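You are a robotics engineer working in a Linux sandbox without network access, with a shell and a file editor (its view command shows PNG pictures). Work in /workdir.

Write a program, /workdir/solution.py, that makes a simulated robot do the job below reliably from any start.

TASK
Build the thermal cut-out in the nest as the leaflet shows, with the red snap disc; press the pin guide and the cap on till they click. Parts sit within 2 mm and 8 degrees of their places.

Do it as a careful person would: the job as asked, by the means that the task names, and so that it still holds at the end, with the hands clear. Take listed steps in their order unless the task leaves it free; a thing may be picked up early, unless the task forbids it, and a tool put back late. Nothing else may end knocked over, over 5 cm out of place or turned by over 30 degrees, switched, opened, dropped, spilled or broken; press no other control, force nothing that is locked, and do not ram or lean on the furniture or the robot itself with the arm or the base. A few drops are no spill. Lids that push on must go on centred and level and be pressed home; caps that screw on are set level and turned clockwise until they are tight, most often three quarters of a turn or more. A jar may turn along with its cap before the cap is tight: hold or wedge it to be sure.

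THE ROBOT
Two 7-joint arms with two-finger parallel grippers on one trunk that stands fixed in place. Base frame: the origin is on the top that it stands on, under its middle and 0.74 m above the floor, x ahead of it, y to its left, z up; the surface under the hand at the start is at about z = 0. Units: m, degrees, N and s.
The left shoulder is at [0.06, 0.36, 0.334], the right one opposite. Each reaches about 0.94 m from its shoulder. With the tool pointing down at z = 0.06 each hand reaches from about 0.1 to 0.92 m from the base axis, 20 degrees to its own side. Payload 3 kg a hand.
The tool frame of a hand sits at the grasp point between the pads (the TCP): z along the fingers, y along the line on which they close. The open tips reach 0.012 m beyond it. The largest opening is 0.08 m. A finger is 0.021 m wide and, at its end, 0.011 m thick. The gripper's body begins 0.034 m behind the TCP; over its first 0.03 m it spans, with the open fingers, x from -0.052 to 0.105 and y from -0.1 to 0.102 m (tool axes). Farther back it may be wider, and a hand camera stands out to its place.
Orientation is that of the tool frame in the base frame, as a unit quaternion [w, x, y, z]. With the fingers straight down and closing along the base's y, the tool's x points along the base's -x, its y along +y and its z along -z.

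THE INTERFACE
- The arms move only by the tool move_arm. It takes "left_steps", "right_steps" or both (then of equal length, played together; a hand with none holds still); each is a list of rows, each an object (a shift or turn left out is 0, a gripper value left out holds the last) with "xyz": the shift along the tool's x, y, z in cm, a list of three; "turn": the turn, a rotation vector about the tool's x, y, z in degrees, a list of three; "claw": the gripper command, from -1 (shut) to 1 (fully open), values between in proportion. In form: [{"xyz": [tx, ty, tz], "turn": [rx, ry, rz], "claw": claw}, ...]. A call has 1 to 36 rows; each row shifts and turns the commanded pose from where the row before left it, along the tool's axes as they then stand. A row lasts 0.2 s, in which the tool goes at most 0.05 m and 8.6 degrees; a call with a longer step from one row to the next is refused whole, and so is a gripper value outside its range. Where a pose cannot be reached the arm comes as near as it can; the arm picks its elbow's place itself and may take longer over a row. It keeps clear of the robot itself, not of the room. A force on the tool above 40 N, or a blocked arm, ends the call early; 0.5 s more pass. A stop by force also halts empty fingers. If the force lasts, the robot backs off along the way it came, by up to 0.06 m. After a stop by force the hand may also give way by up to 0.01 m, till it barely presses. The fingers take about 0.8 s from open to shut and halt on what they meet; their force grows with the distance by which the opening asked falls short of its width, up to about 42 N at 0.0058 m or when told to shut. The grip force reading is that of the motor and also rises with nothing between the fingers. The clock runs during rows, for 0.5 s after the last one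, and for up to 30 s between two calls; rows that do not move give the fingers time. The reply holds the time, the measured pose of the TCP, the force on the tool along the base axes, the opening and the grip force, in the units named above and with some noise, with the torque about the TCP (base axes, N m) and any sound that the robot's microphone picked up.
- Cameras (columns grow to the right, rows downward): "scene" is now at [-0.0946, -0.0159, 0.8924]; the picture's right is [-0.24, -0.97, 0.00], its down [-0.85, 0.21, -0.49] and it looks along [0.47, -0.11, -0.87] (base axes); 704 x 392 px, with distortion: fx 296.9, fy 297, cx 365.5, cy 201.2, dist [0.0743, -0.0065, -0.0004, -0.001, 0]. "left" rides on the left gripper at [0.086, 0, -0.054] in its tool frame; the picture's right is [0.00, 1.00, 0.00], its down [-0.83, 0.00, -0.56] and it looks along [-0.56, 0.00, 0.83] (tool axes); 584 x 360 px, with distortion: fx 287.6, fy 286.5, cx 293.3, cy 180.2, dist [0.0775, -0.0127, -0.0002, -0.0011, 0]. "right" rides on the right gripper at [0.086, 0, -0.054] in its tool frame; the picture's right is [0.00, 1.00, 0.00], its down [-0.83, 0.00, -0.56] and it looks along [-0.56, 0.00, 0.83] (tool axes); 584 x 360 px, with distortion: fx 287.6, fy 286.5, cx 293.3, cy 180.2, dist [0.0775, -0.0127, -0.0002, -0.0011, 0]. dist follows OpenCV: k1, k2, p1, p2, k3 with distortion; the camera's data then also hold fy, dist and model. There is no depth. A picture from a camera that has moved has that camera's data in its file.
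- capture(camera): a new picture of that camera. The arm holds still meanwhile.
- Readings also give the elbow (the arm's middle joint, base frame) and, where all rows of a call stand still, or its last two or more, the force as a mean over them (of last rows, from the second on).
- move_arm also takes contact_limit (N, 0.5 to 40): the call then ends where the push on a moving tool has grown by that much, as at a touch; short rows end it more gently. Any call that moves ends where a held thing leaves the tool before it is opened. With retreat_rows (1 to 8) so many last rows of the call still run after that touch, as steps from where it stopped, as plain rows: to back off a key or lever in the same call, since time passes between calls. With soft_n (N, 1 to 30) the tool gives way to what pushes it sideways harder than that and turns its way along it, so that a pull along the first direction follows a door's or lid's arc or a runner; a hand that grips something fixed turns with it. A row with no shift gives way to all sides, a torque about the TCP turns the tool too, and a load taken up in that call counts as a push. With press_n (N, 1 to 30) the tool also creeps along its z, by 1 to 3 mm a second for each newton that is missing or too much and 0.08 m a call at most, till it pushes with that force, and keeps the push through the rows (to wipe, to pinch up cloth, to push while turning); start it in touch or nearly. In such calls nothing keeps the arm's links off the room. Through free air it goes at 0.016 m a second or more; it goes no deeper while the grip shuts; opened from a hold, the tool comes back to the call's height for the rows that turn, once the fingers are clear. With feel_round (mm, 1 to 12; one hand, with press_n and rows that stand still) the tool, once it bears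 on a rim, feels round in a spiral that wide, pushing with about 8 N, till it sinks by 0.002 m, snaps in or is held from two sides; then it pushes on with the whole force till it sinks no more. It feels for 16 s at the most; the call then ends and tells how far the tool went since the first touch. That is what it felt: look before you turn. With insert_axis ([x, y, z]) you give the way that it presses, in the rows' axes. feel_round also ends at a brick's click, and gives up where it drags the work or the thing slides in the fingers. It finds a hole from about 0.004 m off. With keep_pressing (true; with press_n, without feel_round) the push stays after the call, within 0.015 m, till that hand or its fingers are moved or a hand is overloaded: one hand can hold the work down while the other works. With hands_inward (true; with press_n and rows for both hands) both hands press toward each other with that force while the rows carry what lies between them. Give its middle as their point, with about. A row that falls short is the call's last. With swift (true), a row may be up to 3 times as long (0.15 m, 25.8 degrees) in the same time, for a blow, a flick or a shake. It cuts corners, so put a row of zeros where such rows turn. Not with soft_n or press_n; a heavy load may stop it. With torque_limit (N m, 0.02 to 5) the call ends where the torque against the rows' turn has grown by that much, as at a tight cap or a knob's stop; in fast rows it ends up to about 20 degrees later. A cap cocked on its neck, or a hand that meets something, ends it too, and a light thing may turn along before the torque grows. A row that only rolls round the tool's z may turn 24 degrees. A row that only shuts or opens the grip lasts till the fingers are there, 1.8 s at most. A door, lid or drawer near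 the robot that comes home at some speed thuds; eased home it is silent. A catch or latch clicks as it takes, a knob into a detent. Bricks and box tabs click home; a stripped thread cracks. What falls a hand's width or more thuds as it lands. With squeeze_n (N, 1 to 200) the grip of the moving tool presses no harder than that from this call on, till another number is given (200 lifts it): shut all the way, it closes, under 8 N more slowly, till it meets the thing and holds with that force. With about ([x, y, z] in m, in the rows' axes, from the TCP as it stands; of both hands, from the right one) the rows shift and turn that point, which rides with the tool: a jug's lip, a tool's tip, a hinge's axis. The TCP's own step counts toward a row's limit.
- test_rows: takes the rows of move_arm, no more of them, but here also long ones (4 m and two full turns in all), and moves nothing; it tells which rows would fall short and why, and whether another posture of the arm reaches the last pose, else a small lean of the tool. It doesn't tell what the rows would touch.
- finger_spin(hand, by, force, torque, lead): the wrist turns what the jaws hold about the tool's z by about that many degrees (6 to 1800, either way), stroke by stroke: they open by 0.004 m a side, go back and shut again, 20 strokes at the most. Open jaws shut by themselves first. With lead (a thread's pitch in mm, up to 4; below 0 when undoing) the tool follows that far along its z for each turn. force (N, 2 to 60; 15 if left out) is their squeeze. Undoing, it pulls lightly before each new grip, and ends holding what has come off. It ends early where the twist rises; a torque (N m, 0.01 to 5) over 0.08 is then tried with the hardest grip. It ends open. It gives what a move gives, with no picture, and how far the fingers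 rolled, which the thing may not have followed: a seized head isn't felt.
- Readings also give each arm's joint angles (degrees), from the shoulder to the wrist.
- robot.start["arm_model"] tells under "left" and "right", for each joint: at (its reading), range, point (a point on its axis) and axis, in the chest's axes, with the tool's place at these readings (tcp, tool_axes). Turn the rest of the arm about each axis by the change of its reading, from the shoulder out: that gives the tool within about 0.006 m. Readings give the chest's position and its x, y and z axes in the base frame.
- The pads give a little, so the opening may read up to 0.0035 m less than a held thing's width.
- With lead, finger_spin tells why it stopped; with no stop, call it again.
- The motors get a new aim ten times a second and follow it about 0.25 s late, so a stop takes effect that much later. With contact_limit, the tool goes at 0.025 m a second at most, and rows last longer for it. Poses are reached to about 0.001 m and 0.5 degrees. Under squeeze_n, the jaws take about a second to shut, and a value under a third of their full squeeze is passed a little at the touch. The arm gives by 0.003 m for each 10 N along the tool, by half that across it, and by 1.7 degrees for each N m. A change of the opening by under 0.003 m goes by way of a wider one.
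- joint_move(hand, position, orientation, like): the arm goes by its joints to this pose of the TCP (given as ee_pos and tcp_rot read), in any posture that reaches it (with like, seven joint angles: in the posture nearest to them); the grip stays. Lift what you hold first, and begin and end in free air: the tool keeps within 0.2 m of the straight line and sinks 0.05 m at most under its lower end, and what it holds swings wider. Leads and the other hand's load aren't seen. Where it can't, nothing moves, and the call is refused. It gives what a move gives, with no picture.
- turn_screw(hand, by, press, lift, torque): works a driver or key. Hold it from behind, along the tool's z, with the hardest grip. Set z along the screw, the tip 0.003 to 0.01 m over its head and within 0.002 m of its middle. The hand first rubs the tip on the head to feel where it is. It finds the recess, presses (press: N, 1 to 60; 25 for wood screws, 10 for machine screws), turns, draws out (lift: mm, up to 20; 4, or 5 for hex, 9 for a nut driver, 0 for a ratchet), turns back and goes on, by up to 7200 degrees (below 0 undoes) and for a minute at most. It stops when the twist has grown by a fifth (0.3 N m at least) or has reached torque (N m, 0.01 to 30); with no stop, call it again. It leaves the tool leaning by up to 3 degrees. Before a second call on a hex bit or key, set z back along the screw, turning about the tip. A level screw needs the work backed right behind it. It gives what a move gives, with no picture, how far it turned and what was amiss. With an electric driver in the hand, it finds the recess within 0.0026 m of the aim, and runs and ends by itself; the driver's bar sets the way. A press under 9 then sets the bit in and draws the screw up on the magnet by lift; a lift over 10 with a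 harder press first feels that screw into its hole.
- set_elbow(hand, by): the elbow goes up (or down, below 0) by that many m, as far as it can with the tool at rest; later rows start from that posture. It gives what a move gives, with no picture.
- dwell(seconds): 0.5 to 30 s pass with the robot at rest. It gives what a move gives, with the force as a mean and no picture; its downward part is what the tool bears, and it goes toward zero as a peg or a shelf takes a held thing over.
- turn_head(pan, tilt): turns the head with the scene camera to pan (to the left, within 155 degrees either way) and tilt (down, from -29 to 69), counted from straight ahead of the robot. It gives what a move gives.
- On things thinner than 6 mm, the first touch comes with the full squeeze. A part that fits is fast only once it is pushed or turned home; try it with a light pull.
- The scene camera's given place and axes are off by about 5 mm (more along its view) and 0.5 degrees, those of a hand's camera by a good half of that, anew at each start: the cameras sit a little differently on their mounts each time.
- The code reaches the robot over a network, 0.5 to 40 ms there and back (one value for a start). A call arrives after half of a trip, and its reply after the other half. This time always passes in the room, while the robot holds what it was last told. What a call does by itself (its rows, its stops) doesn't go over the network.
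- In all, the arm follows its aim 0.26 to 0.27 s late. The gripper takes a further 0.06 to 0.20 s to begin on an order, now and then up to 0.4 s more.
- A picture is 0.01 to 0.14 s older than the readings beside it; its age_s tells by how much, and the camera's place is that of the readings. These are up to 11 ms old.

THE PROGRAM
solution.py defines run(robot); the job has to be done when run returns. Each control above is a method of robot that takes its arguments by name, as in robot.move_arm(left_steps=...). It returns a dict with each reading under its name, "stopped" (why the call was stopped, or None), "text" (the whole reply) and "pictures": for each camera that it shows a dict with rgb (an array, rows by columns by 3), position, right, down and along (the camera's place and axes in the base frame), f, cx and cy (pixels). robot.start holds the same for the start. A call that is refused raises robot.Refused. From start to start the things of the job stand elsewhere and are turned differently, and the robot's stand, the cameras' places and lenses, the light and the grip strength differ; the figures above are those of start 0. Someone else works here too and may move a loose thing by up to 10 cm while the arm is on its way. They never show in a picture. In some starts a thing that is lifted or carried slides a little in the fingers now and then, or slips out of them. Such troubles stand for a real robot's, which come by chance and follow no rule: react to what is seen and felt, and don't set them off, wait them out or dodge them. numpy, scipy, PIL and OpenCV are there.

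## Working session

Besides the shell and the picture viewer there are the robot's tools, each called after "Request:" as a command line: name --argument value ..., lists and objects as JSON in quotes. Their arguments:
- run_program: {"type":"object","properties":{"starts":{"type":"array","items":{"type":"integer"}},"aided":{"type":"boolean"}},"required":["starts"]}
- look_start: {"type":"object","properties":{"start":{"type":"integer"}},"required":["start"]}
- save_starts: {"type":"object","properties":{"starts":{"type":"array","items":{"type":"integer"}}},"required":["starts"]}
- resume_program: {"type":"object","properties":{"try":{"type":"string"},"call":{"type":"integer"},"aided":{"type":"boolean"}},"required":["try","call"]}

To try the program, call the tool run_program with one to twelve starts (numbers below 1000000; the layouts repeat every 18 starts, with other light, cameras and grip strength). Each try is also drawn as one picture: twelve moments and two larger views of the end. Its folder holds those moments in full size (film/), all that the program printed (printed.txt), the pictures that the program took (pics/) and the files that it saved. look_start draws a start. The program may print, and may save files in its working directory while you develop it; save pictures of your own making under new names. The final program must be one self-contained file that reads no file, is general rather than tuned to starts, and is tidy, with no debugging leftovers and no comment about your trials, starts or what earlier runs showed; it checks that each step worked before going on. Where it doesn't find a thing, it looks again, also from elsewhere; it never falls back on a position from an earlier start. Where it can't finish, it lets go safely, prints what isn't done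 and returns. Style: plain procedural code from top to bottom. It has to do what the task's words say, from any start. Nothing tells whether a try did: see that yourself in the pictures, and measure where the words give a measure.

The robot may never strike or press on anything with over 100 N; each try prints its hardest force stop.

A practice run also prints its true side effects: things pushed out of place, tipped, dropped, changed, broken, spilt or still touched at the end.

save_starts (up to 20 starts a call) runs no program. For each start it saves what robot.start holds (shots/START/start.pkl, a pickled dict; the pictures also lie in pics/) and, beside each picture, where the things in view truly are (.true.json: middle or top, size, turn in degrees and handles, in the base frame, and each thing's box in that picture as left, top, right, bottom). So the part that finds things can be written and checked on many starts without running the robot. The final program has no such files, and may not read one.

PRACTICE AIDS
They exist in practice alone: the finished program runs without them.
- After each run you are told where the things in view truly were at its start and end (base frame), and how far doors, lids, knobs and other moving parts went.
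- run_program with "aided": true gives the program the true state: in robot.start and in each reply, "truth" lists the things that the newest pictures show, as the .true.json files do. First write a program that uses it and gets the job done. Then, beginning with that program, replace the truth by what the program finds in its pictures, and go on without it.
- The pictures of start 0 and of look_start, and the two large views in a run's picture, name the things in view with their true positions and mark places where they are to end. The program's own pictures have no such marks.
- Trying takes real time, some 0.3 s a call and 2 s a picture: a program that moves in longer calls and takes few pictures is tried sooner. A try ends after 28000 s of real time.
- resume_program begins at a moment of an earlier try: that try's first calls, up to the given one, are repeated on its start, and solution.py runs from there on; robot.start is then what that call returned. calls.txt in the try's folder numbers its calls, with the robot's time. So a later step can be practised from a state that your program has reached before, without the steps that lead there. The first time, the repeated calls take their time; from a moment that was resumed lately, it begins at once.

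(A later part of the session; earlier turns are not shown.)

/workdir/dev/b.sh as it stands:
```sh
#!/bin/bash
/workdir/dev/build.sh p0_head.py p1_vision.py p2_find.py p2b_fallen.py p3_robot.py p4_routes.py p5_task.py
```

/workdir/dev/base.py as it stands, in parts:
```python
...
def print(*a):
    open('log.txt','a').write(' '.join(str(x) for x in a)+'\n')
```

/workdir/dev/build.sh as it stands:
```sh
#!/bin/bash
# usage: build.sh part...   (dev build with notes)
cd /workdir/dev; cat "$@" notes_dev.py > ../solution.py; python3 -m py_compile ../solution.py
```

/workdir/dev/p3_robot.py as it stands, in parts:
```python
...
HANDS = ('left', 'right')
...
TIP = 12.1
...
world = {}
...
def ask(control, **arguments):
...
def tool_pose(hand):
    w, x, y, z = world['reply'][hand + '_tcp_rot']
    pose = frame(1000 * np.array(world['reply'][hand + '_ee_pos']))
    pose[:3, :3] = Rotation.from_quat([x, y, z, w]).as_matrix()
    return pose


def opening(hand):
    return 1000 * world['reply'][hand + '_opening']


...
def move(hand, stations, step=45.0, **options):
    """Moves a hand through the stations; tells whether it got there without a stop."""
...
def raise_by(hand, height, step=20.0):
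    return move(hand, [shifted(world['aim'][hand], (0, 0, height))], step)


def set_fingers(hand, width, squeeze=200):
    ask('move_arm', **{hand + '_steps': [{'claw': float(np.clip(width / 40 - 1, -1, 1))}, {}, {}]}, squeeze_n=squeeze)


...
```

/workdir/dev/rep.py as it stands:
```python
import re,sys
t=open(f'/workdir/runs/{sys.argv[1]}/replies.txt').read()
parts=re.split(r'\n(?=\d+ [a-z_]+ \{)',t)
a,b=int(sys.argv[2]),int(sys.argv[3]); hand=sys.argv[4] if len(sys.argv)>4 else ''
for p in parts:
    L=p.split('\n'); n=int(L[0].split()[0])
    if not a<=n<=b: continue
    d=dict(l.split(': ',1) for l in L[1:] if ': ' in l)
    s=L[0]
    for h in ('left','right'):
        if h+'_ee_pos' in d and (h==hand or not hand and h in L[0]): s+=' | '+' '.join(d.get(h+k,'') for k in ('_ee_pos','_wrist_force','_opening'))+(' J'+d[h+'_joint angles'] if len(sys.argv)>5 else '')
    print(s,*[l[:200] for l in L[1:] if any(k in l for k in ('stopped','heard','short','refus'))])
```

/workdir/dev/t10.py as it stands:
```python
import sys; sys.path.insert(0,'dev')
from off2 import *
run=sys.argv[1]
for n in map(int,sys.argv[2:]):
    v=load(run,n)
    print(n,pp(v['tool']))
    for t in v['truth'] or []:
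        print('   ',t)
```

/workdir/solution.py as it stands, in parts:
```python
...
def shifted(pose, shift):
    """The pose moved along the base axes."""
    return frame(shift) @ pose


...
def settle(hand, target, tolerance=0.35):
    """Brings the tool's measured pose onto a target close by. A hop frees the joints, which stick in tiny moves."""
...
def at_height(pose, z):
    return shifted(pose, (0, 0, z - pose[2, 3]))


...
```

Request:
run_program --starts '[43,46,47,49,50,52]' --aided true

```text
start 43: the program ran to its end; ended at 567 s after 494 calls; force stops 0; side effects: none; picture: runs/025_start43/film.png
truly, at the start (base frame, m): ceramic body middle [0.198, 0.177, 0.012], turned 178.0 degrees; terminal block middle [0.443, 0.142, 0.007], turned 159.0 degrees; terminal block middle [0.465, -0.154, 0.007], turned -118.0 degrees; contact bridge middle [0.407, 0.244, 0.007], turned 29.0 degrees; red snap disc middle [0.203, 0.052, 0.004], turned -29.0 degrees; pin guide middle [0.445, -0.07, 0.006], turned -57.0 degrees; sensing cap middle [0.365, -0.08, 0.006], turned 18.0 degrees; leaflet middle [0.634, -0.025, 0.133], turned -90.0 degrees; thumb nut middle [0.44, 0.46, 0.008], turned 90.0 degrees; thumb nut middle [0.38, 0.46, 0.008], turned 90.0 degrees; blue snap disc middle [0.42, 0.02, 0.004], turned 90.0 degrees; brass spacer middle [0.44, 0.53, 0.006], turned -90.0 degrees; cartridge heater middle [0.308, 0.458, 0.03], turned -90.0 degrees; dial thermometer middle [0.308, 0.52, 0.041], turned -90.0 degrees
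truly, at the end (base frame, m): ceramic body middle [0.3, 0.061, 0.028], turned 90.0 degrees; terminal block middle [0.3, 0.082, 0.029], turned 90.0 degrees; contact bridge middle [0.3, 0.06, 0.035], turned 90.0 degrees; red snap disc middle [0.301, 0.061, 0.046], turned -55.0 degrees; pin guide middle [0.3, 0.061, 0.04], turned -90.0 degrees; sensing cap middle [0.3, 0.061, 0.048], turned 47.0 degrees; dial thermometer middle [0.308, 0.52, 0.041], turned -90.0 degrees; cartridge heater middle [0.308, 0.458, 0.03], turned -90.0 degrees; thumb nut middle [0.38, 0.46, 0.008], turned 90.0 degrees; sample switch middle [0.252, 0.454, 0.022], turned -90.0 degrees; thumb nut middle [0.44, 0.46, 0.008], turned 90.0 degrees; sample switch middle [0.252, 0.498, 0.022], turned -90.0 degrees; cartridge heater middle [0.308, 0.582, 0.03], turned -90.0 degrees; brass spacer middle [0.38, 0.53, 0.006], turned -90.0 degrees; brass spacer middle [0.44, 0.53, 0.006], turned -90.0 degrees; ceramic stand-off middle [0.38, 0.595, 0.01], turned -90.0 degrees
The cut-out is built.

start 46: the program ran to its end; ended at 473 s after 450 calls; force stops 0; side effects: none; picture: runs/025_start46/film.png
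truly, at the start (base frame, m): ceramic body middle [0.302, 0.176, 0.012], turned -90.0 degrees; terminal block middle [0.327, -0.091, 0.007], turned 77.0 degrees; terminal block middle [0.155, -0.127, 0.007], turned 5.0 degrees; contact bridge middle [0.212, -0.317, 0.007], turned 174.0 degrees; red snap disc middle [0.18, -0.016, 0.004], turned -112.0 degrees; pin guide middle [0.186, -0.189, 0.006], turned 3.0 degrees; sensing cap middle [0.333, -0.19, 0.006], turned 105.0 degrees; leaflet middle [0.533, -0.168, 0.133], turned -89.0 degrees; thumb nut middle [0.39, 0.31, 0.008], turned 90.0 degrees; thumb nut middle [0.33, 0.31, 0.008], turned 90.0 degrees; cartridge heater middle [0.258, 0.308, 0.03], turned -90.0 degrees; blue snap disc middle [0.37, -0.13, 0.004], turned 90.0 degrees; brass spacer middle [0.39, 0.38, 0.006], turned -90.0 degrees; dial thermometer middle [0.258, 0.37, 0.041], turned -90.0 degrees; brass spacer middle [0.33, 0.38, 0.006], turned -90.0 degrees; sample switch middle [0.202, 0.304, 0.022], turned -90.0 degrees
truly, at the end (base frame, m): ceramic body middle [0.25, -0.09, 0.028], turned -90.0 degrees; terminal block middle [0.25, -0.069, 0.029], turned 90.0 degrees; pin guide middle [0.25, -0.09, 0.04], turned 90.0 degrees; sensing cap middle [0.25, -0.09, 0.048], turned 169.0 degrees; dial thermometer middle [0.258, 0.37, 0.041], turned -90.0 degrees; cartridge heater middle [0.258, 0.432, 0.03], turned -90.0 degrees; ceramic stand-off middle [0.39, 0.445, 0.01], turned -90.0 degrees; ceramic stand-off middle [0.33, 0.445, 0.01], turned -90.0 degrees; cartridge heater middle [0.258, 0.308, 0.03], turned -90.0 degrees; thumb nut middle [0.39, 0.31, 0.008], turned 90.0 degrees; thumb nut middle [0.33, 0.31, 0.008], turned 90.0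 degrees; sample switch middle [0.202, 0.348, 0.022], turned -90.0 degrees; finger guard middle [0.39, 0.62, 0.036], turned -90.0 degrees; sample switch middle [0.202, 0.304, 0.022], turned -90.0 degrees; leaflet middle [0.573, 0.62, 0.133], turned -90.0 degrees; leaflet middle [0.533, -0.168, 0.133], turned -89.0 degrees
The cut-out is built.

start 47: the program ran to its end; ended at 395 s after 522 calls; force stops 1, the hardest at 53 N; side effects: none; picture: runs/025_start47/film.png
truly, at the start (base frame, m): ceramic body middle [0.253, 0.257, 0.012], turned -92.0 degrees; terminal block middle [0.23, -0.097, 0.007], turned -17.0 degrees; terminal block middle [0.311, -0.028, 0.007], turned 61.0 degrees; contact bridge middle [0.352, 0.378, 0.007], turned -76.0 degrees; red snap disc middle [0.194, -0.031, 0.004], turned -12.0 degrees; pin guide middle [0.332, 0.192, 0.006], turned -51.0 degrees; sensing cap middle [0.243, -0.189, 0.006], turned 78.0 degrees; leaflet middle [0.584, 0.118, 0.133], turned -90.0 degrees; blue snap disc middle [0.37, 0.07, 0.004], turned 90.0 degrees
truly, at the end (base frame, m): ceramic body middle [0.251, 0.11, 0.028], turned -90.0 degrees; terminal block middle [0.251, 0.131, 0.029], turned 90.0 degrees; pin guide middle [0.251, 0.109, 0.04], turned 90.0 degrees; sensing cap middle [0.251, 0.109, 0.048], turned 108.0 degrees; cartridge heater middle [0.258, 0.632, 0.03], turned -90.0 degrees
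The cut-out is built.

start 49: the program ran to its end; ended at 512 s after 548 calls; force stops 0; side effects: none; picture: runs/025_start49/film.png
truly, at the start (base frame, m): ceramic body middle [0.116, 0.17, 0.012], turned 133.0 degrees; terminal block middle [0.378, -0.085, 0.007], turned -126.0 degrees; terminal block middle [0.341, -0.313, 0.007], turned -88.0 degrees; contact bridge middle [0.431, -0.15, 0.007], turned 54.0 degrees; red snap disc middle [0.175, -0.123, 0.004], turned 86.0 degrees; pin guide middle [0.435, 0.077, 0.006], turned 75.0 degrees; sensing cap middle [0.419, -0.004, 0.006], turned -96.0 degrees; leaflet middle [0.625, 0.055, 0.133], turned -88.0 degrees; blue snap disc middle [0.42, -0.08, 0.004], turned 90.0 degrees; thumb nut middle [0.44, 0.36, 0.008], turned 90.0 degrees
truly, at the end (base frame, m): ceramic body middle [0.301, -0.04, 0.028], turned 90.0 degrees; terminal block middle [0.301, -0.019, 0.029], turned 90.0 degrees; pin guide middle [0.301, -0.04, 0.04], turned 90.0 degrees; sensing cap middle [0.301, -0.04, 0.048], turned -67.0 degrees; dial thermometer middle [0.308, 0.42, 0.041], turned -90.0 degrees; cartridge heater middle [0.308, 0.482, 0.03], turned -90.0 degrees; cartridge heater middle [0.308, 0.358, 0.03], turned -90.0 degrees; sample switch middle [0.252, 0.442, 0.022], turned -90.0 degrees; sample switch middle [0.252, 0.398, 0.022], turned -90.0 degrees; thumb nut middle [0.38, 0.36, 0.008], turned 90.0 degrees; ceramic stand-off middle [0.38, 0.495, 0.01], turned -90.0 degrees; sample switch middle [0.252, 0.486, 0.022], turned -90.0 degrees; sample switch middle [0.252, 0.354, 0.022], turned -90.0 degrees; thumb nut middle [0.44, 0.36, 0.008], turned 90.0 degrees; ceramic stand-off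 middle [0.44, 0.495, 0.01], turned -90.0 degrees; finger guard middle [0.44, 0.67, 0.036], turned -90.0 degrees
The cut-out is built.

start 50: the program ran to its end; ended at 416 s after 351 calls; force stops 0; side effects: none; picture: runs/025_start50/film.png
truly, at the start (base frame, m): ceramic body middle [0.311, 0.241, 0.012], turned 0.0 degrees; terminal block middle [0.19, -0.021, 0.007], turned 121.0 degrees; terminal block middle [0.13, -0.052, 0.007], turned -15.0 degrees; contact bridge middle [0.339, -0.047, 0.007], turned 7.0 degrees; red snap disc middle [0.43, -0.038, 0.004], turned 82.0 degrees; pin guide middle [0.122, 0.061, 0.006], turned -151.0 degrees; sensing cap middle [0.205, -0.131, 0.006], turned -173.0 degrees; leaflet middle [0.583, 0.122, 0.133], turned -90.0 degrees; thumb nut middle [0.39, 0.46, 0.008], turned 90.0 degrees; thumb nut middle [0.33, 0.46, 0.008], turned 90.0 degrees; brass spacer middle [0.39, 0.53, 0.006], turned -90.0 degrees; dial thermometer middle [0.258, 0.52, 0.041], turned -90.0 degrees; cartridge heater middle [0.258, 0.458, 0.03], turned -90.0 degrees; brass spacer middle [0.33, 0.53, 0.006], turned -90.0 degrees
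truly, at the end (base frame, m): ceramic body middle [0.251, 0.059, 0.028], turned -90.0 degrees; terminal block middle [0.251, 0.081, 0.029], turned 90.0 degrees; pin guide middle [0.251, 0.059, 0.04], turned 89.0 degrees; sensing cap middle [0.251, 0.059, 0.048], turned -144.0 degrees; dial thermometer middle [0.258, 0.52, 0.041], turned -90.0 degrees; thumb nut middle [0.39, 0.46, 0.008], turned 90.0 degrees; thumb nut middle [0.33, 0.46, 0.008], turned 90.0 degrees; brass spacer middle [0.39, 0.53, 0.006], turned -90.0 degrees; brass spacer middle [0.33, 0.53, 0.006], turned -90.0 degrees; cartridge heater middle [0.258, 0.582, 0.03], turned -90.0 degrees; ceramic stand-off middle [0.39, 0.595, 0.01], turned -90.0 degrees; ceramic stand-off middle [0.33, 0.595, 0.01], turned -90.0 degrees
The cut-out is built.

start 52: the program ran to its end; ended at 458 s after 411 calls; force stops 0; side effects: none; picture: runs/025_start52/film.png
truly, at the start (base frame, m): ceramic body middle [0.361, 0.033, 0.012], turned -138.0 degrees; terminal block middle [0.089, 0.108, 0.007], turned 57.0 degrees; terminal block middle [0.312, -0.081, 0.007], turned 38.0 degrees; contact bridge middle [0.196, 0.306, 0.007], turned 142.0 degrees; red snap disc middle [0.335, 0.239, 0.004], turned 180.0 degrees; pin guide middle [0.16, 0.152, 0.006], turned 94.0 degrees; sensing cap middle [0.193, -0.024, 0.006], turned 95.0 degrees; leaflet middle [0.541, 0.157, 0.133], turned -94.0 degrees; blue snap disc middle [0.37, 0.12, 0.004], turned 90.0 degrees; thumb nut middle [0.39, 0.56, 0.008], turned 90.0 degrees; thumb nut middle [0.33, 0.56, 0.008], turned 90.0 degrees; cartridge heater middle [0.258, 0.558, 0.03], turned -90.0 degrees; dial thermometer middle [0.258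, 0.62, 0.041], turned -90.0 degrees
truly, at the end (base frame, m): ceramic body middle [0.25, 0.16, 0.028], turned -90.0 degrees; terminal block middle [0.25, 0.182, 0.029], turned 90.0 degrees; terminal block middle [0.25, 0.139, 0.029], turned -90.0 degrees; contact bridge middle [0.25, 0.16, 0.035], turned 88.0 degrees; red snap disc middle [0.251, 0.16, 0.046], turned -154.0 degrees; pin guide middle [0.25, 0.16, 0.04], turned 90.0 degrees; sensing cap middle [0.25, 0.16, 0.048], turned 94.0 degrees; leaflet middle [0.541, 0.157, 0.133], turned -94.0 degrees
The cut-out is built.
```

```bash
cd /workdir; for s in 43 46 47 49 50 52; do echo == $s; python3 dev/sum.py 025_start$s 150 | tail -40; done | cut -c1-170 | head -190
```

```text
== 43
== 025_start43 [494 567s 582w] end | lowers 13 placed 7 plans 13 failed tests 0
   [138] LOST terminal [443.96 141.91 0. 158.68 0. ] [380.6 124.8 70. -47.65 0.36]
   [155] RECOVER terminal [412.28 133.35] 4 [443.11 140.85 0.27 159.04 1.86] [-0.01 -0.03 1. ] 0.60
   [186] placed terminal [299.3 39.66 22. -89.96 0. ] [-1.56 -0.48 0. 0. 0. 0.06] 0.61
   [190] plan aside terminal right [ 464.77 -155.08 13.6 -27.12 0. ] to [ 380. -159.98 0. -17.12 0. ] cost 2.36
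   [200] hover terminal [ 463.68 -153.28 0. -123.01 0. ] [-0.49 -1.61 0. 0. 0. -5. ] 0.01
   [202] plan aside terminal right [ 462.65 -153.29 15.41 -28.01 12. ] to [ 380. -159.98 0. -18.01 0. ] cost 2.83
   [211] found again terminal [ 377.27 -192.19 0. -141.43 0. ] 0.60
   [213] plan aside terminal right [ 377.27 -192.19 13.6 38.57 0. ] to [ 380. -159.98 0. 118.57 0. ] cost 1.21
   [231] set down terminal [-0.34 0.38 0. -0.31 -0.08 0.07]
   [250] LOST terminal [ 379.96 -160.24 0. 118.82 0. ] [304.3 70.1 69.8 92.75 0.81]
   [267] RECOVER terminal [ 367.35 -121.85] 4 [ 365.76 -115.39 0.2 111.81 1.64] [-0. -0.03 1. ] 0.58
   [271] plan aside terminal right [ 370.21 -126.53 13.6 111.81 0. ] to [ 380. -159.98 0. 61.81 0. ] cost 3.94
   [288] set down terminal [ 0.22 -0.54 0.3 0.04 0.16 -0.04]
   [313] held terminal opening 11.30 sag 1.00 0.33
== 46
== 025_start46 [450 473s 504w] end | lowers 14 placed 7 plans 9 failed tests 37
   [199] held terminal opening 11.00 sag 1.50 0.44
   [226] plan aside bridge left [ 213.51 -314.91 18.41 -139.68 12. ] to [300. 30.22 0. 45.32 0. ] cost 3.80
   [258] plan aside bridge left [ 214.51 -316. 18.41 -155.5 12. ] to [300. 30.22 0. 44.5 0. ] cost 3.92
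   [277] set down bridge [-0.92 0.02 0.83 -0.22 0.15 0.05]
   [371] placed guide [250.01 -91.01 34. 89.95 0. ] [-1.93 -0.65 0. 0. 0. -0.01] 0.67
== 47
== 025_start47 [522 394s 553w] end | lowers 11 placed 7 plans 7 failed tests 197
   [516] stopped: stopped in row 4 (left hand): the force on the tool passed its limit at 53 N (the readings are from after the stop); the commanded pose
== 49
== 025_start49 [548 512s 589w] end | lowers 9 placed 7 plans 16 failed tests 99
   [230] plan aside terminal left [ 341.18 -310.93 15.41 -87.85 12. ] to [340. 100.27 0. -87.85 0. ] cost 4.03
   [240] plan aside terminal left [ 340.96 -313.53 13.6 -87.97 0. ] to [340. 100.27 0. -87.97 0. ] cost 3.27
   [258] set down terminal [ 0.49 1.12 -1.3 0.01 -0.32 0.08]
   [293] plan aside terminal right [376.83 -85.53 13.6 144.12 0. ] to [240. 80.27 0. 134.12 0. ] cost 3.24
   [303] hover terminal [ 377.5 -88.95 0. -119.54 0. ] [2.48 1.71 0. 0. 0. 5.3 ] 0.03
   [307] plan aside terminal left [377.52 -85.93 13.6 -34.84 0. ] to [340. 100.27 0. 135.16 0. ] cost 3.15
   [312] found again terminal [ 368.48 -1.63 0. -141.95 0. ] 0.62
   [314] plan aside terminal left [ 368.48 -1.63 13.6 -171.95 0. ] to [340. 100.27 0. -41.95 0. ] cost 4.10
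   [333] set down terminal [ 0.25 -0.66 0.2 0. 0. -0.5 ]
   [426] held guide opening 35.00 sag 7.50 0.36
   [429] set down guide [ 0.08 0.27 -7.1 0.1 -0.13 -0.33]
== 50
== 025_start50 [351 416s 418w] end | lowers 14 placed 7 plans 8 failed tests 2
   [155] plan aside terminal left [ 189.84 -20.79 13.6 -149.95 0. ] to [360. 100.13 0. 170.05 0. ] cost 1.76
   [172] set down terminal [ 1.03 -0.89 0.1 -0.25 -0.06 -0.13]
== 52
== 025_start52 [411 458s 468w] end | lowers 11 placed 7 plans 10 failed tests 17
   [103] plan aside body right [356.72 26.93 16.98 41.56 30. ] to [240. 40.1 0. 91.56 0. ] cost 4.66
   [122] set down body [-2.47 0.94 -2.53 -0.19 0.08 -0.06]
   [227] plan aside bridge right [199.57 304.89 18.41 156.72 12. ] to [300. 40.1 0. -88.28 0. ] cost 3.73
   [246] set down bridge [-0.87 -0.9 0.71 -0.26 0.16 -0.25]
   [371] hover cap [192.33 -24.89 0. -0. 0. ] [-1.15 0.06 0. 0. 0. 0. ] 0.33
```

```bash
cd /workdir && grep -v "   test" runs/025_start47/log.txt | tail -22 | cut -c1-330; grep "   test" runs/025_start47/log.txt | awk '{print $1}' | tr -d '[' | tr '\n' ' '; python3 dev/rep.py 025_start47 505 522 left | cut -c1-260
```

```text
[475 339s 504w]    settled 2 [ 0.11  0.11 -0.7   0.14 -0.21 -0.19]
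[476 341s 506w] lowered [0. 0.] [ 0.02  0.08  0.1  -0.14  0.21  0.19] [-0.9, -0.5, 1.2]
[481 346s 510w] placed disc [250.36 110.3   42.    -0.16   0.  ] [-0.13 -0.14  0.    0.    0.    0.  ] 0.82
[485 351s 516w] plan cap left [ 242.61 -189.02   15.1  -120.      0.  ] cost 2.01
[490 359s 521w]    seen cap [ 243.35 -188.98    0.     -0.      0.  ] moved 0.74 score 0.74 0.74
[495 362s 525w] hover cap [ 243.25 -189.58    0.     -0.      0.  ] [-0.1 -0.6  0.   0.   0.   0. ] 0.73
[497 364s 526w]    settled 1 [ 0.44  0.5   0.3  -0.07  0.36 -0.25]
[499 367s 528w]    settled 1 [-0.41 -0.16 -0.1  -0.36 -0.07 -0.25]
[500 368s 529w] gripped cap opening 39.60 [0.33 0.21 0.2  0.36 0.07 0.25]
[505 373s 536w] held cap opening 39.60 sag 0.00 0.71
[505 373s 536w]    truth cap [-0.25 -0.22 -0.3 ] tilt 0 yaw 0.31
[505 373s 536w] carrier [-0.67 -0.47  0.    0.    0.    0.33] 0.67
[506 374s 537w]    settled 0 [ 0.18  0.19  0.5   0.11 -0.33  0.12]
[507 377s 539w] lowered [0. 0.] [-0.57 -0.01 -4.1  -0.19  0.25 -0.12] [0.0, -0.2, 0.5]
[508 378s 540w] lowered [0. 0.] [-0.27  0.09 -3.2  -0.11  0.33 -0.12] [0.1, 0.1, 0.0]
[508 378s 540w] lowered [0. 0.] [-0.27  0.09 -3.2  -0.11  0.33 -0.12] [0.1, 0.1, 0.0]
[515 386s 545w]    settled 1 [ 0.15 -0.01 -0.8  -0.32 -0.16 -0.  ]
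[516 387s 547w]    stopped: stopped in row 4 (left hand): the force on the tool passed its limit at 53 N (the readings are from after the stop); the commanded pose is now the measured one
[516 387s 547w]    sound: heard snap, pop
[516 387s 547w] pressed 16 [-0.85  0.31 -0.7   0.16  0.16  0.16] [0.7, 0.6, -0.2] True
[520 391s 551w] placed cap [250.98 109.21  42.    29.97   0.  ] [ 0.39 -0.51  0.    0.    0.   -0.  ] 0.84
[522 394s 553w] end
35 36 37 48 49 185 186 187 188 189 190 191 192 193 194 195 196 197 198 199 200 201 202 203 204 205 206 207 208 209 210 211 212 213 214 215 216 217 218 219 220 221 222 223 224 225 226 227 228 229 230 231 232 233 234 235 236 237 238 239 240 241 242 243 244 245 246 247 248 249 250 251 252 253 254 255 256 257 258 259 260 261 262 263 264 265 266 267 268 269 270 271 272 273 274 275 276 277 278 279 280 281 282 283 284 285 286 287 288 289 290 291 292 293 294 295 296 297 298 299 300 301 302 303 304 305 306 307 308 309 310 311 312 313 314 315 316 317 318 319 320 321 322 323 324 325 326 327 328 329 330 331 332 333 334 335 336 337 338 339 340 341 342 343 344 345 346 347 348 349 350 351 352 353 354 355 356 357 358 359 360 361 362 363 364 365 366 367 368 369 370 371 372 373 374 375 376 505 capture {'camera': 'left'}
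506 move_arm {'left_steps': 1} | [0.2503, 0.1096, 0.0684] [0.2, -1.0, 0.0] 0.0396
507 move_arm {'left_steps': 9, 'contact_limit': 3} | [0.2505, 0.1092, 0.061] [0.0, -0.2, 0.5] 0.0396 stopped in row 9 (left hand): the force on the tool changed by as much as was asked; the commanded pose now lies on the row's line, as far along as the tool go
508 move_arm {'left_steps': 2, 'contact_limit': 4} | [0.2506, 0.1095, 0.0601] [0.1, 0.1, 0.0] 0.0396
509 move_arm {'left_steps': 3, 'squeeze_n': 200} | [0.2506, 0.1095, 0.0601] [-0.6, 0.1, -0.3] 0.0465
510 move_arm {'left_steps': 3} | [0.2509, 0.1107, 0.0898] [-0.7, 0.0, -0.1] 0.0465
511 test_rows {'left_steps': 1}
512 move_arm {'left_steps': 1} | [0.2497, 0.1102, 0.0881] [-0.8, -0.2, 0.0] 0.0465
513 move_arm {'left_steps': 3, 'squeeze_n': 200} | [0.2508, 0.1103, 0.0882] [0.1, -0.6, 0.7] 0.0217
514 move_arm {'left_steps': 5, 'contact_limit': 3} | [0.2503, 0.1107, 0.0732] [-0.1, 0.2, -0.2] 0.0217
515 move_arm {'left_steps': 2} | [0.2504, 0.1093, 0.072] [0.0, -0.7, -0.6] 0.0217
516 move_arm {'left_steps': 12, 'press_n': 16} | [0.2507, 0.1086, 0.0665] [0.7, 0.6, -0.2] 0.0217 heard: snap, pop stopped in row 4 (left hand): the force on the tool passed its limit at 53 N (the readings are from after the stop); the commanded pose is now th
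517 move_arm {'left_steps': 2} | [0.2504, 0.1087, 0.0881] [0.5, -0.3, 0.6] 0.0217
518 move_arm {'left_steps': 3, 'squeeze_n': 200} | [0.25, 0.1086, 0.0883] [0.2, -0.4, -0.8] 0.0797
519 dwell {'seconds': 0.5} | [0.25, 0.1086, 0.0883] [-0.6, 0.3, -0.5] 0.0797
520 capture {'camera': 'left'}
521 test_rows {'left_steps': 3}
522 move_arm {'left_steps': 13} | [0.3583, 0.4215, 0.3622] [-0.3, -0.5, 0.1] 0.0797
```

```bash
cd /workdir && grep -h "sound:" runs/0*/log.txt | sed 's/.*sound: //' | sort | uniq -c; grep -H "pop" runs/0*/log.txt | cut -c1-200; grep -H "pressed" runs/02[45]*/log.txt | cut -c1-200
```

```text
     39 heard snap
      1 heard snap, pop
      1 heard thud
runs/025_start47/log.txt:[516 387s 547w]    sound: heard snap, pop
runs/024_start15/log.txt:[716 865s 777w] pressed 16 [-0.4  -0.27 -0.    0.08  0.08 -0.08] [-2.0, -5.9, 15.6] True
runs/024_start15/log.txt:[889 1060s 958w] pressed 16 [ 0.8  -0.84 -0.3  -0.11  0.04  0.17] [-0.2, -4.7, 16.7] True
runs/024_start17/log.txt:[658 834s 719w] pressed 16 [-0.65  0.6   0.1  -0.24 -0.08  0.08] [0.2, 4.7, 16.1] True
runs/024_start17/log.txt:[887 1107s 974w] pressed 16 [ 0.   -0.67 -0.4   0.16  0.04  0.06] [-0.3, -4.1, 14.6] True
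runs/025_start43/log.txt:[399 469s 498w] pressed 16 [-0.94  0.43 -0.    0.    0.16 -0.  ] [0.6, 5.0, 14.8] True
runs/025_start43/log.txt:[488 559s 578w] pressed 16 [-0.42 -0.05 -0.3  -0.32 -0.04 -0.01] [-2.5, -5.6, 15.7] True
runs/025_start46/log.txt:[367 387s 428w] pressed 16 [-0.82 -0.17  0.2   0.   -0.16  0.08] [-2.8, 4.6, 17.9] True
runs/025_start46/log.txt:[444 465s 499w] pressed 16 [ 0.33  0.48 -0.3  -0.1  -0.06 -0.26] [-0.3, 5.8, 15.7] True
runs/025_start47/log.txt:[448 314s 480w] pressed 16 [-0.04 -0.94  0.1  -0.11  0.    0.11] [-1.2, -2.6, 17.7] True
runs/025_start47/log.txt:[516 387s 547w] pressed 16 [-0.85  0.31 -0.7   0.16  0.16  0.16] [0.7, 0.6, -0.2] True
runs/025_start49/log.txt:[466 427s 516w] pressed 16 [-0.72 -1.13  0.1   0.12  0.11 -0.  ] [-2.9, 2.9, 14.6] True
runs/025_start49/log.txt:[542 504s 583w] pressed 16 [-0.55 -0.23 -0.4  -0.23  0.11 -0.16] [-3.4, 5.0, 14.4] True
runs/025_start50/log.txt:[273 331s 349w] pressed 16 [-0.95 -0.46 -0.    0.32 -0.    0.  ] [-0.6, -3.9, 16.6] True
runs/025_start50/log.txt:[345 409s 413w] pressed 16 [-0.78  0.47 -0.2  -0.32  0.   -0.  ] [-0.5, 3.5, 16.8] True
runs/025_start52/log.txt:[319 358s 382w] pressed 16 [ 0.1  -0.59 -0.1   0.    0.11 -0.11] [0.7, -7.0, 15.5] True
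runs/025_start52/log.txt:[405 450s 462w] pressed 16 [-0.87  0.04 -0.3   0.02 -0.16 -0.  ] [-1.4, -3.2, 18.2] True
```

View /workdir/runs/025_start47/film.png

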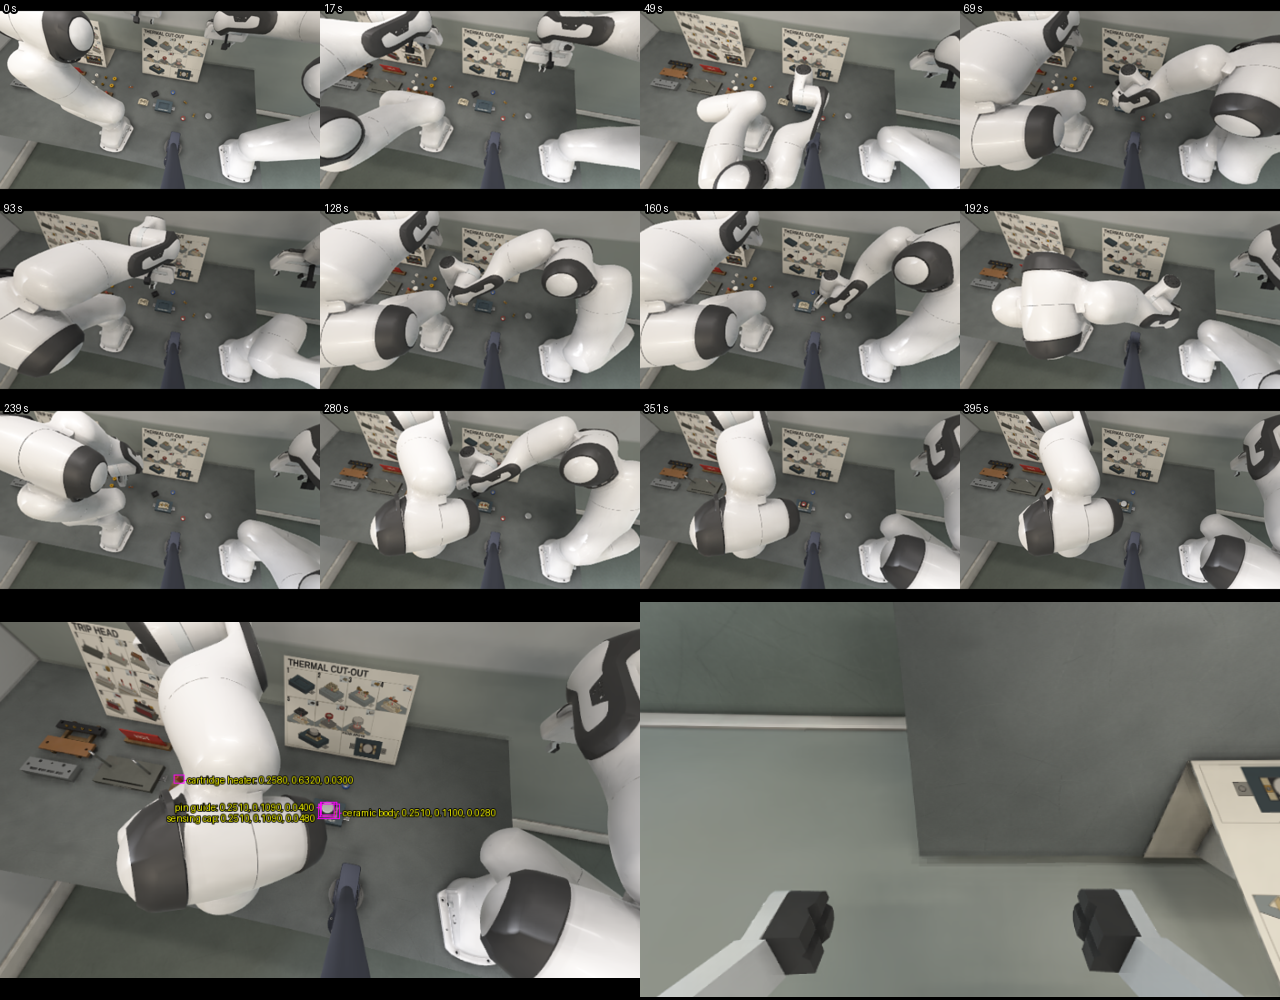

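```bash
cd /workdir && grep -A3 "^516 " runs/025_start47/replies.txt | cut -c1-1500; ls runs/025_start47 | grep -v "^v[0-9]"; cat runs/025_start47/printed.txt | head; tail -12 runs/025_start47/calls.txt; grep -A2 "^488 " runs/025_start43/replies.txt | cut -c1-1200
```

```text
516 move_arm {'left_steps': 12, 'press_n': 16}
time_s: 387.4
left_ee_pos: [0.2507, 0.1086, 0.0665]
left_tcp_rot: [-0.002, 0.709, 0.705, 0.0]
calls.txt
film
film.png
log.txt
pics
printed.txt
replies.txt
solution.py
The cut-out is built.
511 380.6 s test_rows
512 381.4 s move_arm
513 382.7 s move_arm
514 385.0 s move_arm
515 386.0 s move_arm
516 387.4 s move_arm
517 388.4 s move_arm
518 390.1 s move_arm
519 391.1 s dwell
520 391.2 s capture
521 391.4 s test_rows
522 394.5 s move_arm
488 move_arm {'right_steps': 12, 'press_n': 16}
time_s: 559.4
left_ee_pos: [0.3592, 0.4208, 0.3531]
```

```bash
cd /workdir && grep -A26 "^516 " runs/025_start47/replies.txt | cut -c1-700; echo; grep -A26 "^488 " runs/025_start43/replies.txt | grep -v "^left" | cut -c1-700; python3 dev/t10.py 025_start47 480 505 520 | cut -c1-900
```

```text
516 move_arm {'left_steps': 12, 'press_n': 16}
time_s: 387.4
left_ee_pos: [0.2507, 0.1086, 0.0665]
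left_tcp_rot: [-0.002, 0.709, 0.705, 0.0]
left_wrist_force: [0.7, 0.6, -0.2]
left_mean force: [-2.27, 2.14, 9.29]
left_ft_torque: [0.0, 0.04, 0.02]
left_opening: 0.0217
left_grip_force: 0.1
left_joint angles: [-6.2, 6.4, 49.8, 168.3, -32.2, 9.2, -14.9]
left_elbow: [0.1521, 0.3077, 0.6446]
right_ee_pos: [0.3602, -0.4218, 0.3578]
right_tcp_rot: [0.0, -0.002, 1.0, 0.004]
right_wrist_force: [0.1, 0.7, 0.0]
right_mean force: [0.24, 0.0, 0.0]
right_ft_torque: [0.0, 0.01, -0.03]
right_opening: 0.0797
right_grip_force: 0.0
right_joint angles: [-34.6, -49.0, 19.1, 154.8, 15.4, 73.3, -26.5]
right_elbow: [-0.0778, -0.2328, 0.6023]
left joints allow a turn about the tool's z of: [10.0, -150.0]
chest position: [0.0001, 0.0, 0.334]
chest axes: [[1.0, 0.0001, -0.0001], [-0.0001, 1.0, 0.0], [0.0001, 0.0, 1.0]]
head pan, tilt: [12.0, 65.8]
heard: snap, pop
stops so far: 1, the hardest at 53 N
stopped in row 4 (left hand): the force on the tool passed its limit at 53 N (the readings are from after the stop); the commanded pose is now the measured one

488 move_arm {'right_steps': 12, 'press_n': 16}
time_s: 559.4
right_ee_pos: [0.2995, 0.0606, 0.0661]
right_tcp_rot: [0.002, 0.79, -0.613, -0.002]
right_wrist_force: [-2.5, -5.6, 15.7]
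right_mean force: [-2.7, -4.91, 14.56]
right_ft_torque: [-0.03, 0.04, -0.01]
right_opening: 0.0219
right_grip_force: 0.0
right_joint angles: [57.5, 19.7, 2.5, 139.7, -1.8, 20.8, -42.9]
right_elbow: [0.1578, -0.203, 0.6045]
right joints allow a turn about the tool's z of: [200.0, -210.0]
chest position: [0.0001, -0.0001, 0.3341]
chest axes: [[1.0, 0.0, 0.0002], [0.0, 1.0, 0.0], [-0.0002, 0.0, 1.0]]
head pan, tilt: [-7.5, 66.3]
heard: snap
489 move_arm {'right_steps': 2}
time_s: 560.4Traceback (most recent call last):
  File "/workdir/dev/t10.py", line 5, in <module>
    v=load(run,n)
  File "/workdir/dev/off2.py", line 8, in load
    v=pickle.load(open(glob.glob(f'/workdir/runs/{run}*/v{n:03d}.pkl')[0],'rb'))
                       ~~~~~~~~~~~~~~~~~~~~~~~~~~~~~~~~~~~~~~~~~~~~~~~^^^
IndexError: list index out of range
```

```bash
cd /workdir && cat dev/e10.py; cat dev/t10.py; ls runs/025_start47/v*.pkl | tail -5
```

```text
VARIANT = 'G'
def show(tag, hand='left'):
    r = world['reply']
    print(tag, (tool_pose(hand)[:3, 3]).round(1), r[hand + '_wrist_force'], r.get('heard'), r.get('stopped'), opening(hand))
def truth(hand='left'):
    r = ask('capture', camera=hand)
    print([(t['name'], t['centre'], t['foot_top_z'], t['tilt']) for t in r['truth'] if t['name'] in ('sensing cap', 'pin guide', 'red snap disc')])
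def run(robot):
    world.update(robot=robot, reply=robot.start, table={}, loose=[], built=[], holding=None)
    hand = 'left'
    world['aim'] = {h: tool_pose(h) for h in HANDS}
    if VARIANT == 'B':
        set_fingers(hand, 47); raise_by(hand, 20, 10.0)
        set_fingers(hand, 22)
        move(hand, [at_height(world['aim'][hand], Z)], 3.0); show('above')
        ask('move_arm', left_steps=[{}] * 10, press_n=F); show('pressed')
        world['aim'][hand] = tool_pose(hand)
    if VARIANT == 'G':
        hand = max(HANDS, key=lambda h: world['reply'][h + '_grip_force'])
        show('start', hand)
        move(hand, [at_height(world['aim'][hand], 34 + 3.5 + TIP + 2.2)], 1.0, contact_limit=3); show('low', hand)
        set_fingers(hand, 46); show('open', hand); raise_by(hand, 20, 10.0); truth(hand)
        set_fingers(hand, 22)
        move(hand, [at_height(world['aim'][hand], 46.5 + TIP + 5)], 3.0); show('above', hand)
        for F in (3, 6, 10, 16):
            ask('move_arm', **{hand + '_steps': [{}] * 10}, press_n=F); show('pressed', hand)
        world['aim'][hand] = tool_pose(hand)
    if VARIANT == 'A':
        ask('move_arm', left_steps=[{}] * 8, press_n=12); show('pressed')
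        world['aim'][hand] = tool_pose(hand)
        raise_by(hand, 2.4, 1.0); show('eased')
        set_fingers(hand, 47); show('open')
    raise_by(hand, 20, 10.0)
    truth(hand)
import sys; sys.path.insert(0,'dev')
from off2 import *
run=sys.argv[1]
for n in map(int,sys.argv[2:]):
    v=load(run,n)
    print(n,pp(v['tool']))
    for t in v['truth'] or []:
        print('   ',t)
runs/025_start47/v481.pkl
runs/025_start47/v490.pkl
runs/025_start47/v495.pkl
runs/025_start47/v505.pkl
runs/025_start47/v520.pkl
```

```bash
cd /workdir && python3 dev/t10.py 025_start47 481 505 520 | grep -E "^[0-9]|cap|guide|disc|body|bridge" | cut -c1-330; python3 dev/t10.py 025_start43 492 | grep -E "^[0-9]|cap|guide|disc|body|bridge" | cut -c1-330
```

```text
481 [250.2  109.4   88.7  119.74   0.  ]
    {'name': 'ceramic body', 'centre': [0.251, 0.11, 0.028], 'size': [0.068, 0.04, 0.023], 'yaw': -90.0, 'tilt': 0, 'foot_top_z': [0.016, 0.039]}
    {'name': 'contact bridge', 'centre': [0.251, 0.11, 0.035], 'size': [0.032, 0.01, 0.014], 'yaw': -91.0, 'tilt': 0, 'foot_top_z': [0.028, 0.042]}
    {'name': 'red snap disc', 'centre': [0.251, 0.11, 0.046], 'size': [0.03, 0.03, 0.008], 'yaw': -12.0, 'tilt': 0, 'foot_top_z': [0.042, 0.05]}
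    {'name': 'pin guide', 'centre': [0.251, 0.11, 0.04], 'size': [0.046, 0.04, 0.012], 'yaw': 90.0, 'tilt': 0, 'foot_top_z': [0.034, 0.047]}
    {'name': 'sensing cap', 'centre': [0.243, -0.189, 0.006], 'size': [0.041, 0.041, 0.012], 'yaw': 78.0, 'tilt': 0, 'foot_top_z': [0.0, 0.012]}
    {'name': 'blue snap disc', 'centre': [0.37, 0.07, 0.004], 'size': [0.03, 0.03, 0.008], 'yaw': 90.0, 'tilt': 0, 'foot_top_z': [0.0, 0.008]}
505 [250.2  109.6   71.2  -90.57   0.46]
    {'name': 'ceramic body', 'centre': [0.251, 0.11, 0.028], 'size': [0.068, 0.04, 0.023], 'yaw': -90.0, 'tilt': 0, 'foot_top_z': [0.016, 0.039]}
    {'name': 'contact bridge', 'centre': [0.251, 0.11, 0.035], 'size': [0.032, 0.01, 0.014], 'yaw': -91.0, 'tilt': 0, 'foot_top_z': [0.028, 0.042]}
    {'name': 'red snap disc', 'centre': [0.251, 0.11, 0.046], 'size': [0.03, 0.03, 0.008], 'yaw': -12.0, 'tilt': 0, 'foot_top_z': [0.042, 0.05]}
    {'name': 'pin guide', 'centre': [0.251, 0.11, 0.04], 'size': [0.046, 0.04, 0.012], 'yaw': 90.0, 'tilt': 0, 'foot_top_z': [0.034, 0.047]}
    {'name': 'sensing cap', 'centre': [0.25, 0.109, 0.062], 'size': [0.041, 0.041, 0.012], 'yaw': 107.0, 'tilt': 0, 'foot_top_z': [0.056, 0.069]}
    {'name': 'blue snap disc', 'centre': [0.37, 0.07, 0.004], 'size': [0.03, 0.03, 0.008], 'yaw': 90.0, 'tilt': 0, 'foot_top_z': [0.0, 0.008]}
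520 [250.   108.6   88.3  -90.32   0.46]
    {'name': 'ceramic body', 'centre': [0.251, 0.11, 0.028], 'size': [0.068, 0.04, 0.023], 'yaw': -90.0, 'tilt': 0, 'foot_top_z': [0.016, 0.039]}
    {'name': 'contact bridge', 'centre': [0.251, 0.109, 0.035], 'size': [0.032, 0.01, 0.014], 'yaw': -91.0, 'tilt': 0, 'foot_top_z': [0.028, 0.042]}
    {'name': 'red snap disc', 'centre': [0.251, 0.109, 0.046], 'size': [0.03, 0.03, 0.008], 'yaw': -12.0, 'tilt': 0, 'foot_top_z': [0.042, 0.05]}
    {'name': 'pin guide', 'centre': [0.251, 0.109, 0.04], 'size': [0.046, 0.04, 0.012], 'yaw': 90.0, 'tilt': 0, 'foot_top_z': [0.034, 0.047]}
    {'name': 'sensing cap', 'centre': [0.251, 0.109, 0.048], 'size': [0.041, 0.041, 0.012], 'yaw': 108.0, 'tilt': 0, 'foot_top_z': [0.042, 0.054]}
    {'name': 'blue snap disc', 'centre': [0.37, 0.07, 0.004], 'size': [0.03, 0.03, 0.008], 'yaw': 90.0, 'tilt': 0, 'foot_top_z': [0.0, 0.008]}
492 [298.    60.4   81.2  104.54   0.32]
    {'name': 'ceramic body', 'centre': [0.3, 0.061, 0.028], 'size': [0.068, 0.04, 0.023], 'yaw': 90.0, 'tilt': 0, 'foot_top_z': [0.016, 0.039]}
    {'name': 'contact bridge', 'centre': [0.3, 0.06, 0.035], 'size': [0.032, 0.01, 0.014], 'yaw': 90.0, 'tilt': 0, 'foot_top_z': [0.028, 0.042]}
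    {'name': 'red snap disc', 'centre': [0.301, 0.061, 0.046], 'size': [0.03, 0.03, 0.008], 'yaw': -55.0, 'tilt': 0, 'foot_top_z': [0.042, 0.05]}
    {'name': 'pin guide', 'centre': [0.3, 0.061, 0.04], 'size': [0.046, 0.04, 0.012], 'yaw': -90.0, 'tilt': 0, 'foot_top_z': [0.034, 0.047]}
    {'name': 'sensing cap', 'centre': [0.3, 0.061, 0.048], 'size': [0.041, 0.041, 0.012], 'yaw': 47.0, 'tilt': 0, 'foot_top_z': [0.042, 0.054]}
    {'name': 'blue snap disc', 'centre': [0.42, 0.02, 0.004], 'size': [0.03, 0.03, 0.008], 'yaw': 90.0, 'tilt': 0, 'foot_top_z': [0.0, 0.008]}
```

```bash
cd /workdir && cat > dev/e11.py <<'E'

STEPS = __STEPS__
def show(tag, hand):
    r = world['reply']
    print(tag, (tool_pose(hand)[:3, 3]).round(1), r[hand + '_wrist_force'], r.get(hand + '_mean force'), r.get('heard'), (r.get('stopped') or '')[20:90], round(opening(hand), 1))
def truth(hand):
    r = ask('capture', camera=hand)
    print('   ', [(t['name'].split()[-1], t['foot_top_z'][0], t['tilt']) for t in r['truth'] if t['name'] in ('sensing cap', 'pin guide', 'red snap disc', 'ceramic body')])
def run(robot):
    world.update(robot=robot, reply=robot.start, table={}, loose=[], built=[], holding=None)
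    world['aim'] = {h: tool_pose(h) for h in HANDS}
    hand = min(HANDS, key=lambda h: tool_pose(h)[2, 3])
    base = tool_pose(hand)
    HOME = 42 + 11.7 + TIP
    for step, *a in STEPS:
        if step == 'press':
            if a[1] is not None:
                set_fingers(hand, 22); move(hand, [at_height(base, HOME + a[1])], 3.0)
            ask('move_arm', **{hand + '_steps': [{}] * 12}, press_n=a[0]); show('press %s' % a, hand)
            world['aim'][hand] = tool_pose(hand)
            move(hand, [at_height(base, HOME + 12)], 10.0); truth(hand)
        if step == 'pull':
            set_fingers(hand, 50); move(hand, [at_height(base, 42 + 4 + TIP)], 3.0, contact_limit=3)
            set_fingers(hand, 0); ask('dwell', seconds=1); show('gripped', hand)
            raise_by(hand, 4, 1.0); ask('dwell', seconds=1); show('pulled', hand); truth(hand)
            move(hand, [at_height(base, 42 + 4 + TIP + a[0])], 1.0, contact_limit=3); show('back', hand)
            set_fingers(hand, 50); move(hand, [at_height(base, HOME + 12)], 10.0); truth(hand)
E
cat > dev/x11.sh <<'E'
#!/bin/bash
cd /workdir/dev; sed "s/__STEPS__/$1/" e11.py > /tmp/e11.py; cat p0_head.py p1_vision.py p2_find.py p3_robot.py notes_dev.py /tmp/e11.py > ../solution.py; python3 -m py_compile ../solution.py
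E
chmod +x dev/x11.sh; dev/x11.sh "[('press',16,None),('pull',0),('press',16,4),('press',30,15),('pull',0),('press',16,4),('pull',0)]"
```

```text
(no output)
```

Request:
resume_program --try "025_start47" --call 515 --aided true

```text
start 47: the program crashed; ended at 396 s after 1 calls; force stops 0; side effects: th nut1 was pushed out of place; co cap is still touched; picture: runs/026_start47/film.png
truly, at the start (base frame, m): ceramic body middle [0.253, 0.257, 0.012], turned -92.0 degrees; terminal block middle [0.23, -0.097, 0.007], turned -17.0 degrees; terminal block middle [0.311, -0.028, 0.007], turned 61.0 degrees; contact bridge middle [0.352, 0.378, 0.007], turned -76.0 degrees; red snap disc middle [0.194, -0.031, 0.004], turned -12.0 degrees; pin guide middle [0.332, 0.192, 0.006], turned -51.0 degrees; sensing cap middle [0.243, -0.189, 0.006], turned 78.0 degrees; leaflet middle [0.584, 0.118, 0.133], turned -90.0 degrees; blue snap disc middle [0.37, 0.07, 0.004], turned 90.0 degrees
truly, at the end (base frame, m): ceramic body middle [0.311, 0.619, 0.012], turned 4.0 degrees; terminal block middle [0.192, 0.357, 0.007], turned -120.0 degrees; terminal block middle [0.334, 0.492, 0.012], turned 172.0 degrees; pin guide middle [0.255, 0.11, 0.025], turned 91.0 degrees; sensing cap middle [0.248, 0.11, 0.037], turned 102.0 degrees; blue snap disc middle [0.37, 0.07, 0.004], turned 90.0 degrees; leaflet middle [0.584, 0.118, 0.133], turned -90.0 degrees; thumb nut middle [0.323, 0.515, 0.008], turned 90.0 degrees; thumb nut middle [0.445, 0.497, 0.008], turned 176.0 degrees
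press [16, None] [251.  108.4  56.5] [-1.4, 0.4, 15.0] [-0.05, 1.32, 12.01] None  22.3
Traceback (most recent call last):
  File "solution.py", line 763, in run
    move(hand, [at_height(base, HOME + 12)], 10.0); truth(hand)
                ^^^^^^^^^
NameError: name 'at_height' is not defined
```

```bash
cd /workdir && cat > dev/e11.py <<'E'

def show(tag, hand):
    r = world['reply']
    print(tag, round(tool_pose(hand)[2, 3], 1), r[hand + '_wrist_force'], r.get('heard'), (r.get('stopped') or '')[30:90], round(opening(hand), 1))
def truth(hand):
    r = ask('capture', camera=hand)
    print('   ', [(t['name'].split()[-1], round(1000 * t['foot_top_z'][0]), t['tilt']) for t in r['truth'] if t['name'] in ('sensing cap', 'pin guide', 'ceramic body')])
_press_home = press_home
def press_home(hand, kind, home):
    if kind != 'cap':
        return _press_home(hand, kind, home)
    variant = int(abs(home[1, 3]) // 10) % 2
    steps = [('press', 30, 15), ('pull',), ('press', 16, 3), ('pull',), ('ram', 4.0), ('pull',), ('press', 16, 3), ('pull',)]
    print('joints', world['reply'][hand + '_joint angles'])
    for step, *a in steps:
        if step == 'press':
            set_fingers(hand, 22); settle(hand, shifted(home, (0, 0, a[1])), 0.6)
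            ask('move_arm', **{hand + '_steps': [{}] * 12}, press_n=a[0]); show('press %s' % a, hand)
        if step == 'ram':
            set_fingers(hand, 22); settle(hand, shifted(home, (0, 0, 4)), 0.6)
            move(hand, [shifted(home, (0, 0, -18))], a[0]); show('ram %s' % a, hand)
        if step == 'pull':
            set_fingers(hand, 50); move(hand, [shifted(home, (0, 0, -8))], 3.0, contact_limit=3)
            set_fingers(hand, 0); ask('dwell', seconds=1); show('gripped', hand)
            raise_by(hand, 4, 1.0); ask('dwell', seconds=1); show('pulled', hand); truth(hand)
            move(hand, [shifted(home, (0, 0, -8))], 1.0, contact_limit=3); show('back', hand)
            set_fingers(hand, 50)
        world['aim'][hand] = tool_pose(hand)
        move(hand, [shifted(home, (0, 0, 15))], 10.0); truth(hand)
    return True
E
dev/b.sh; cat dev/e11.py >> solution.py; python3 -m py_compile solution.py; rm dev/x11.sh
```

```text
(no output)
```

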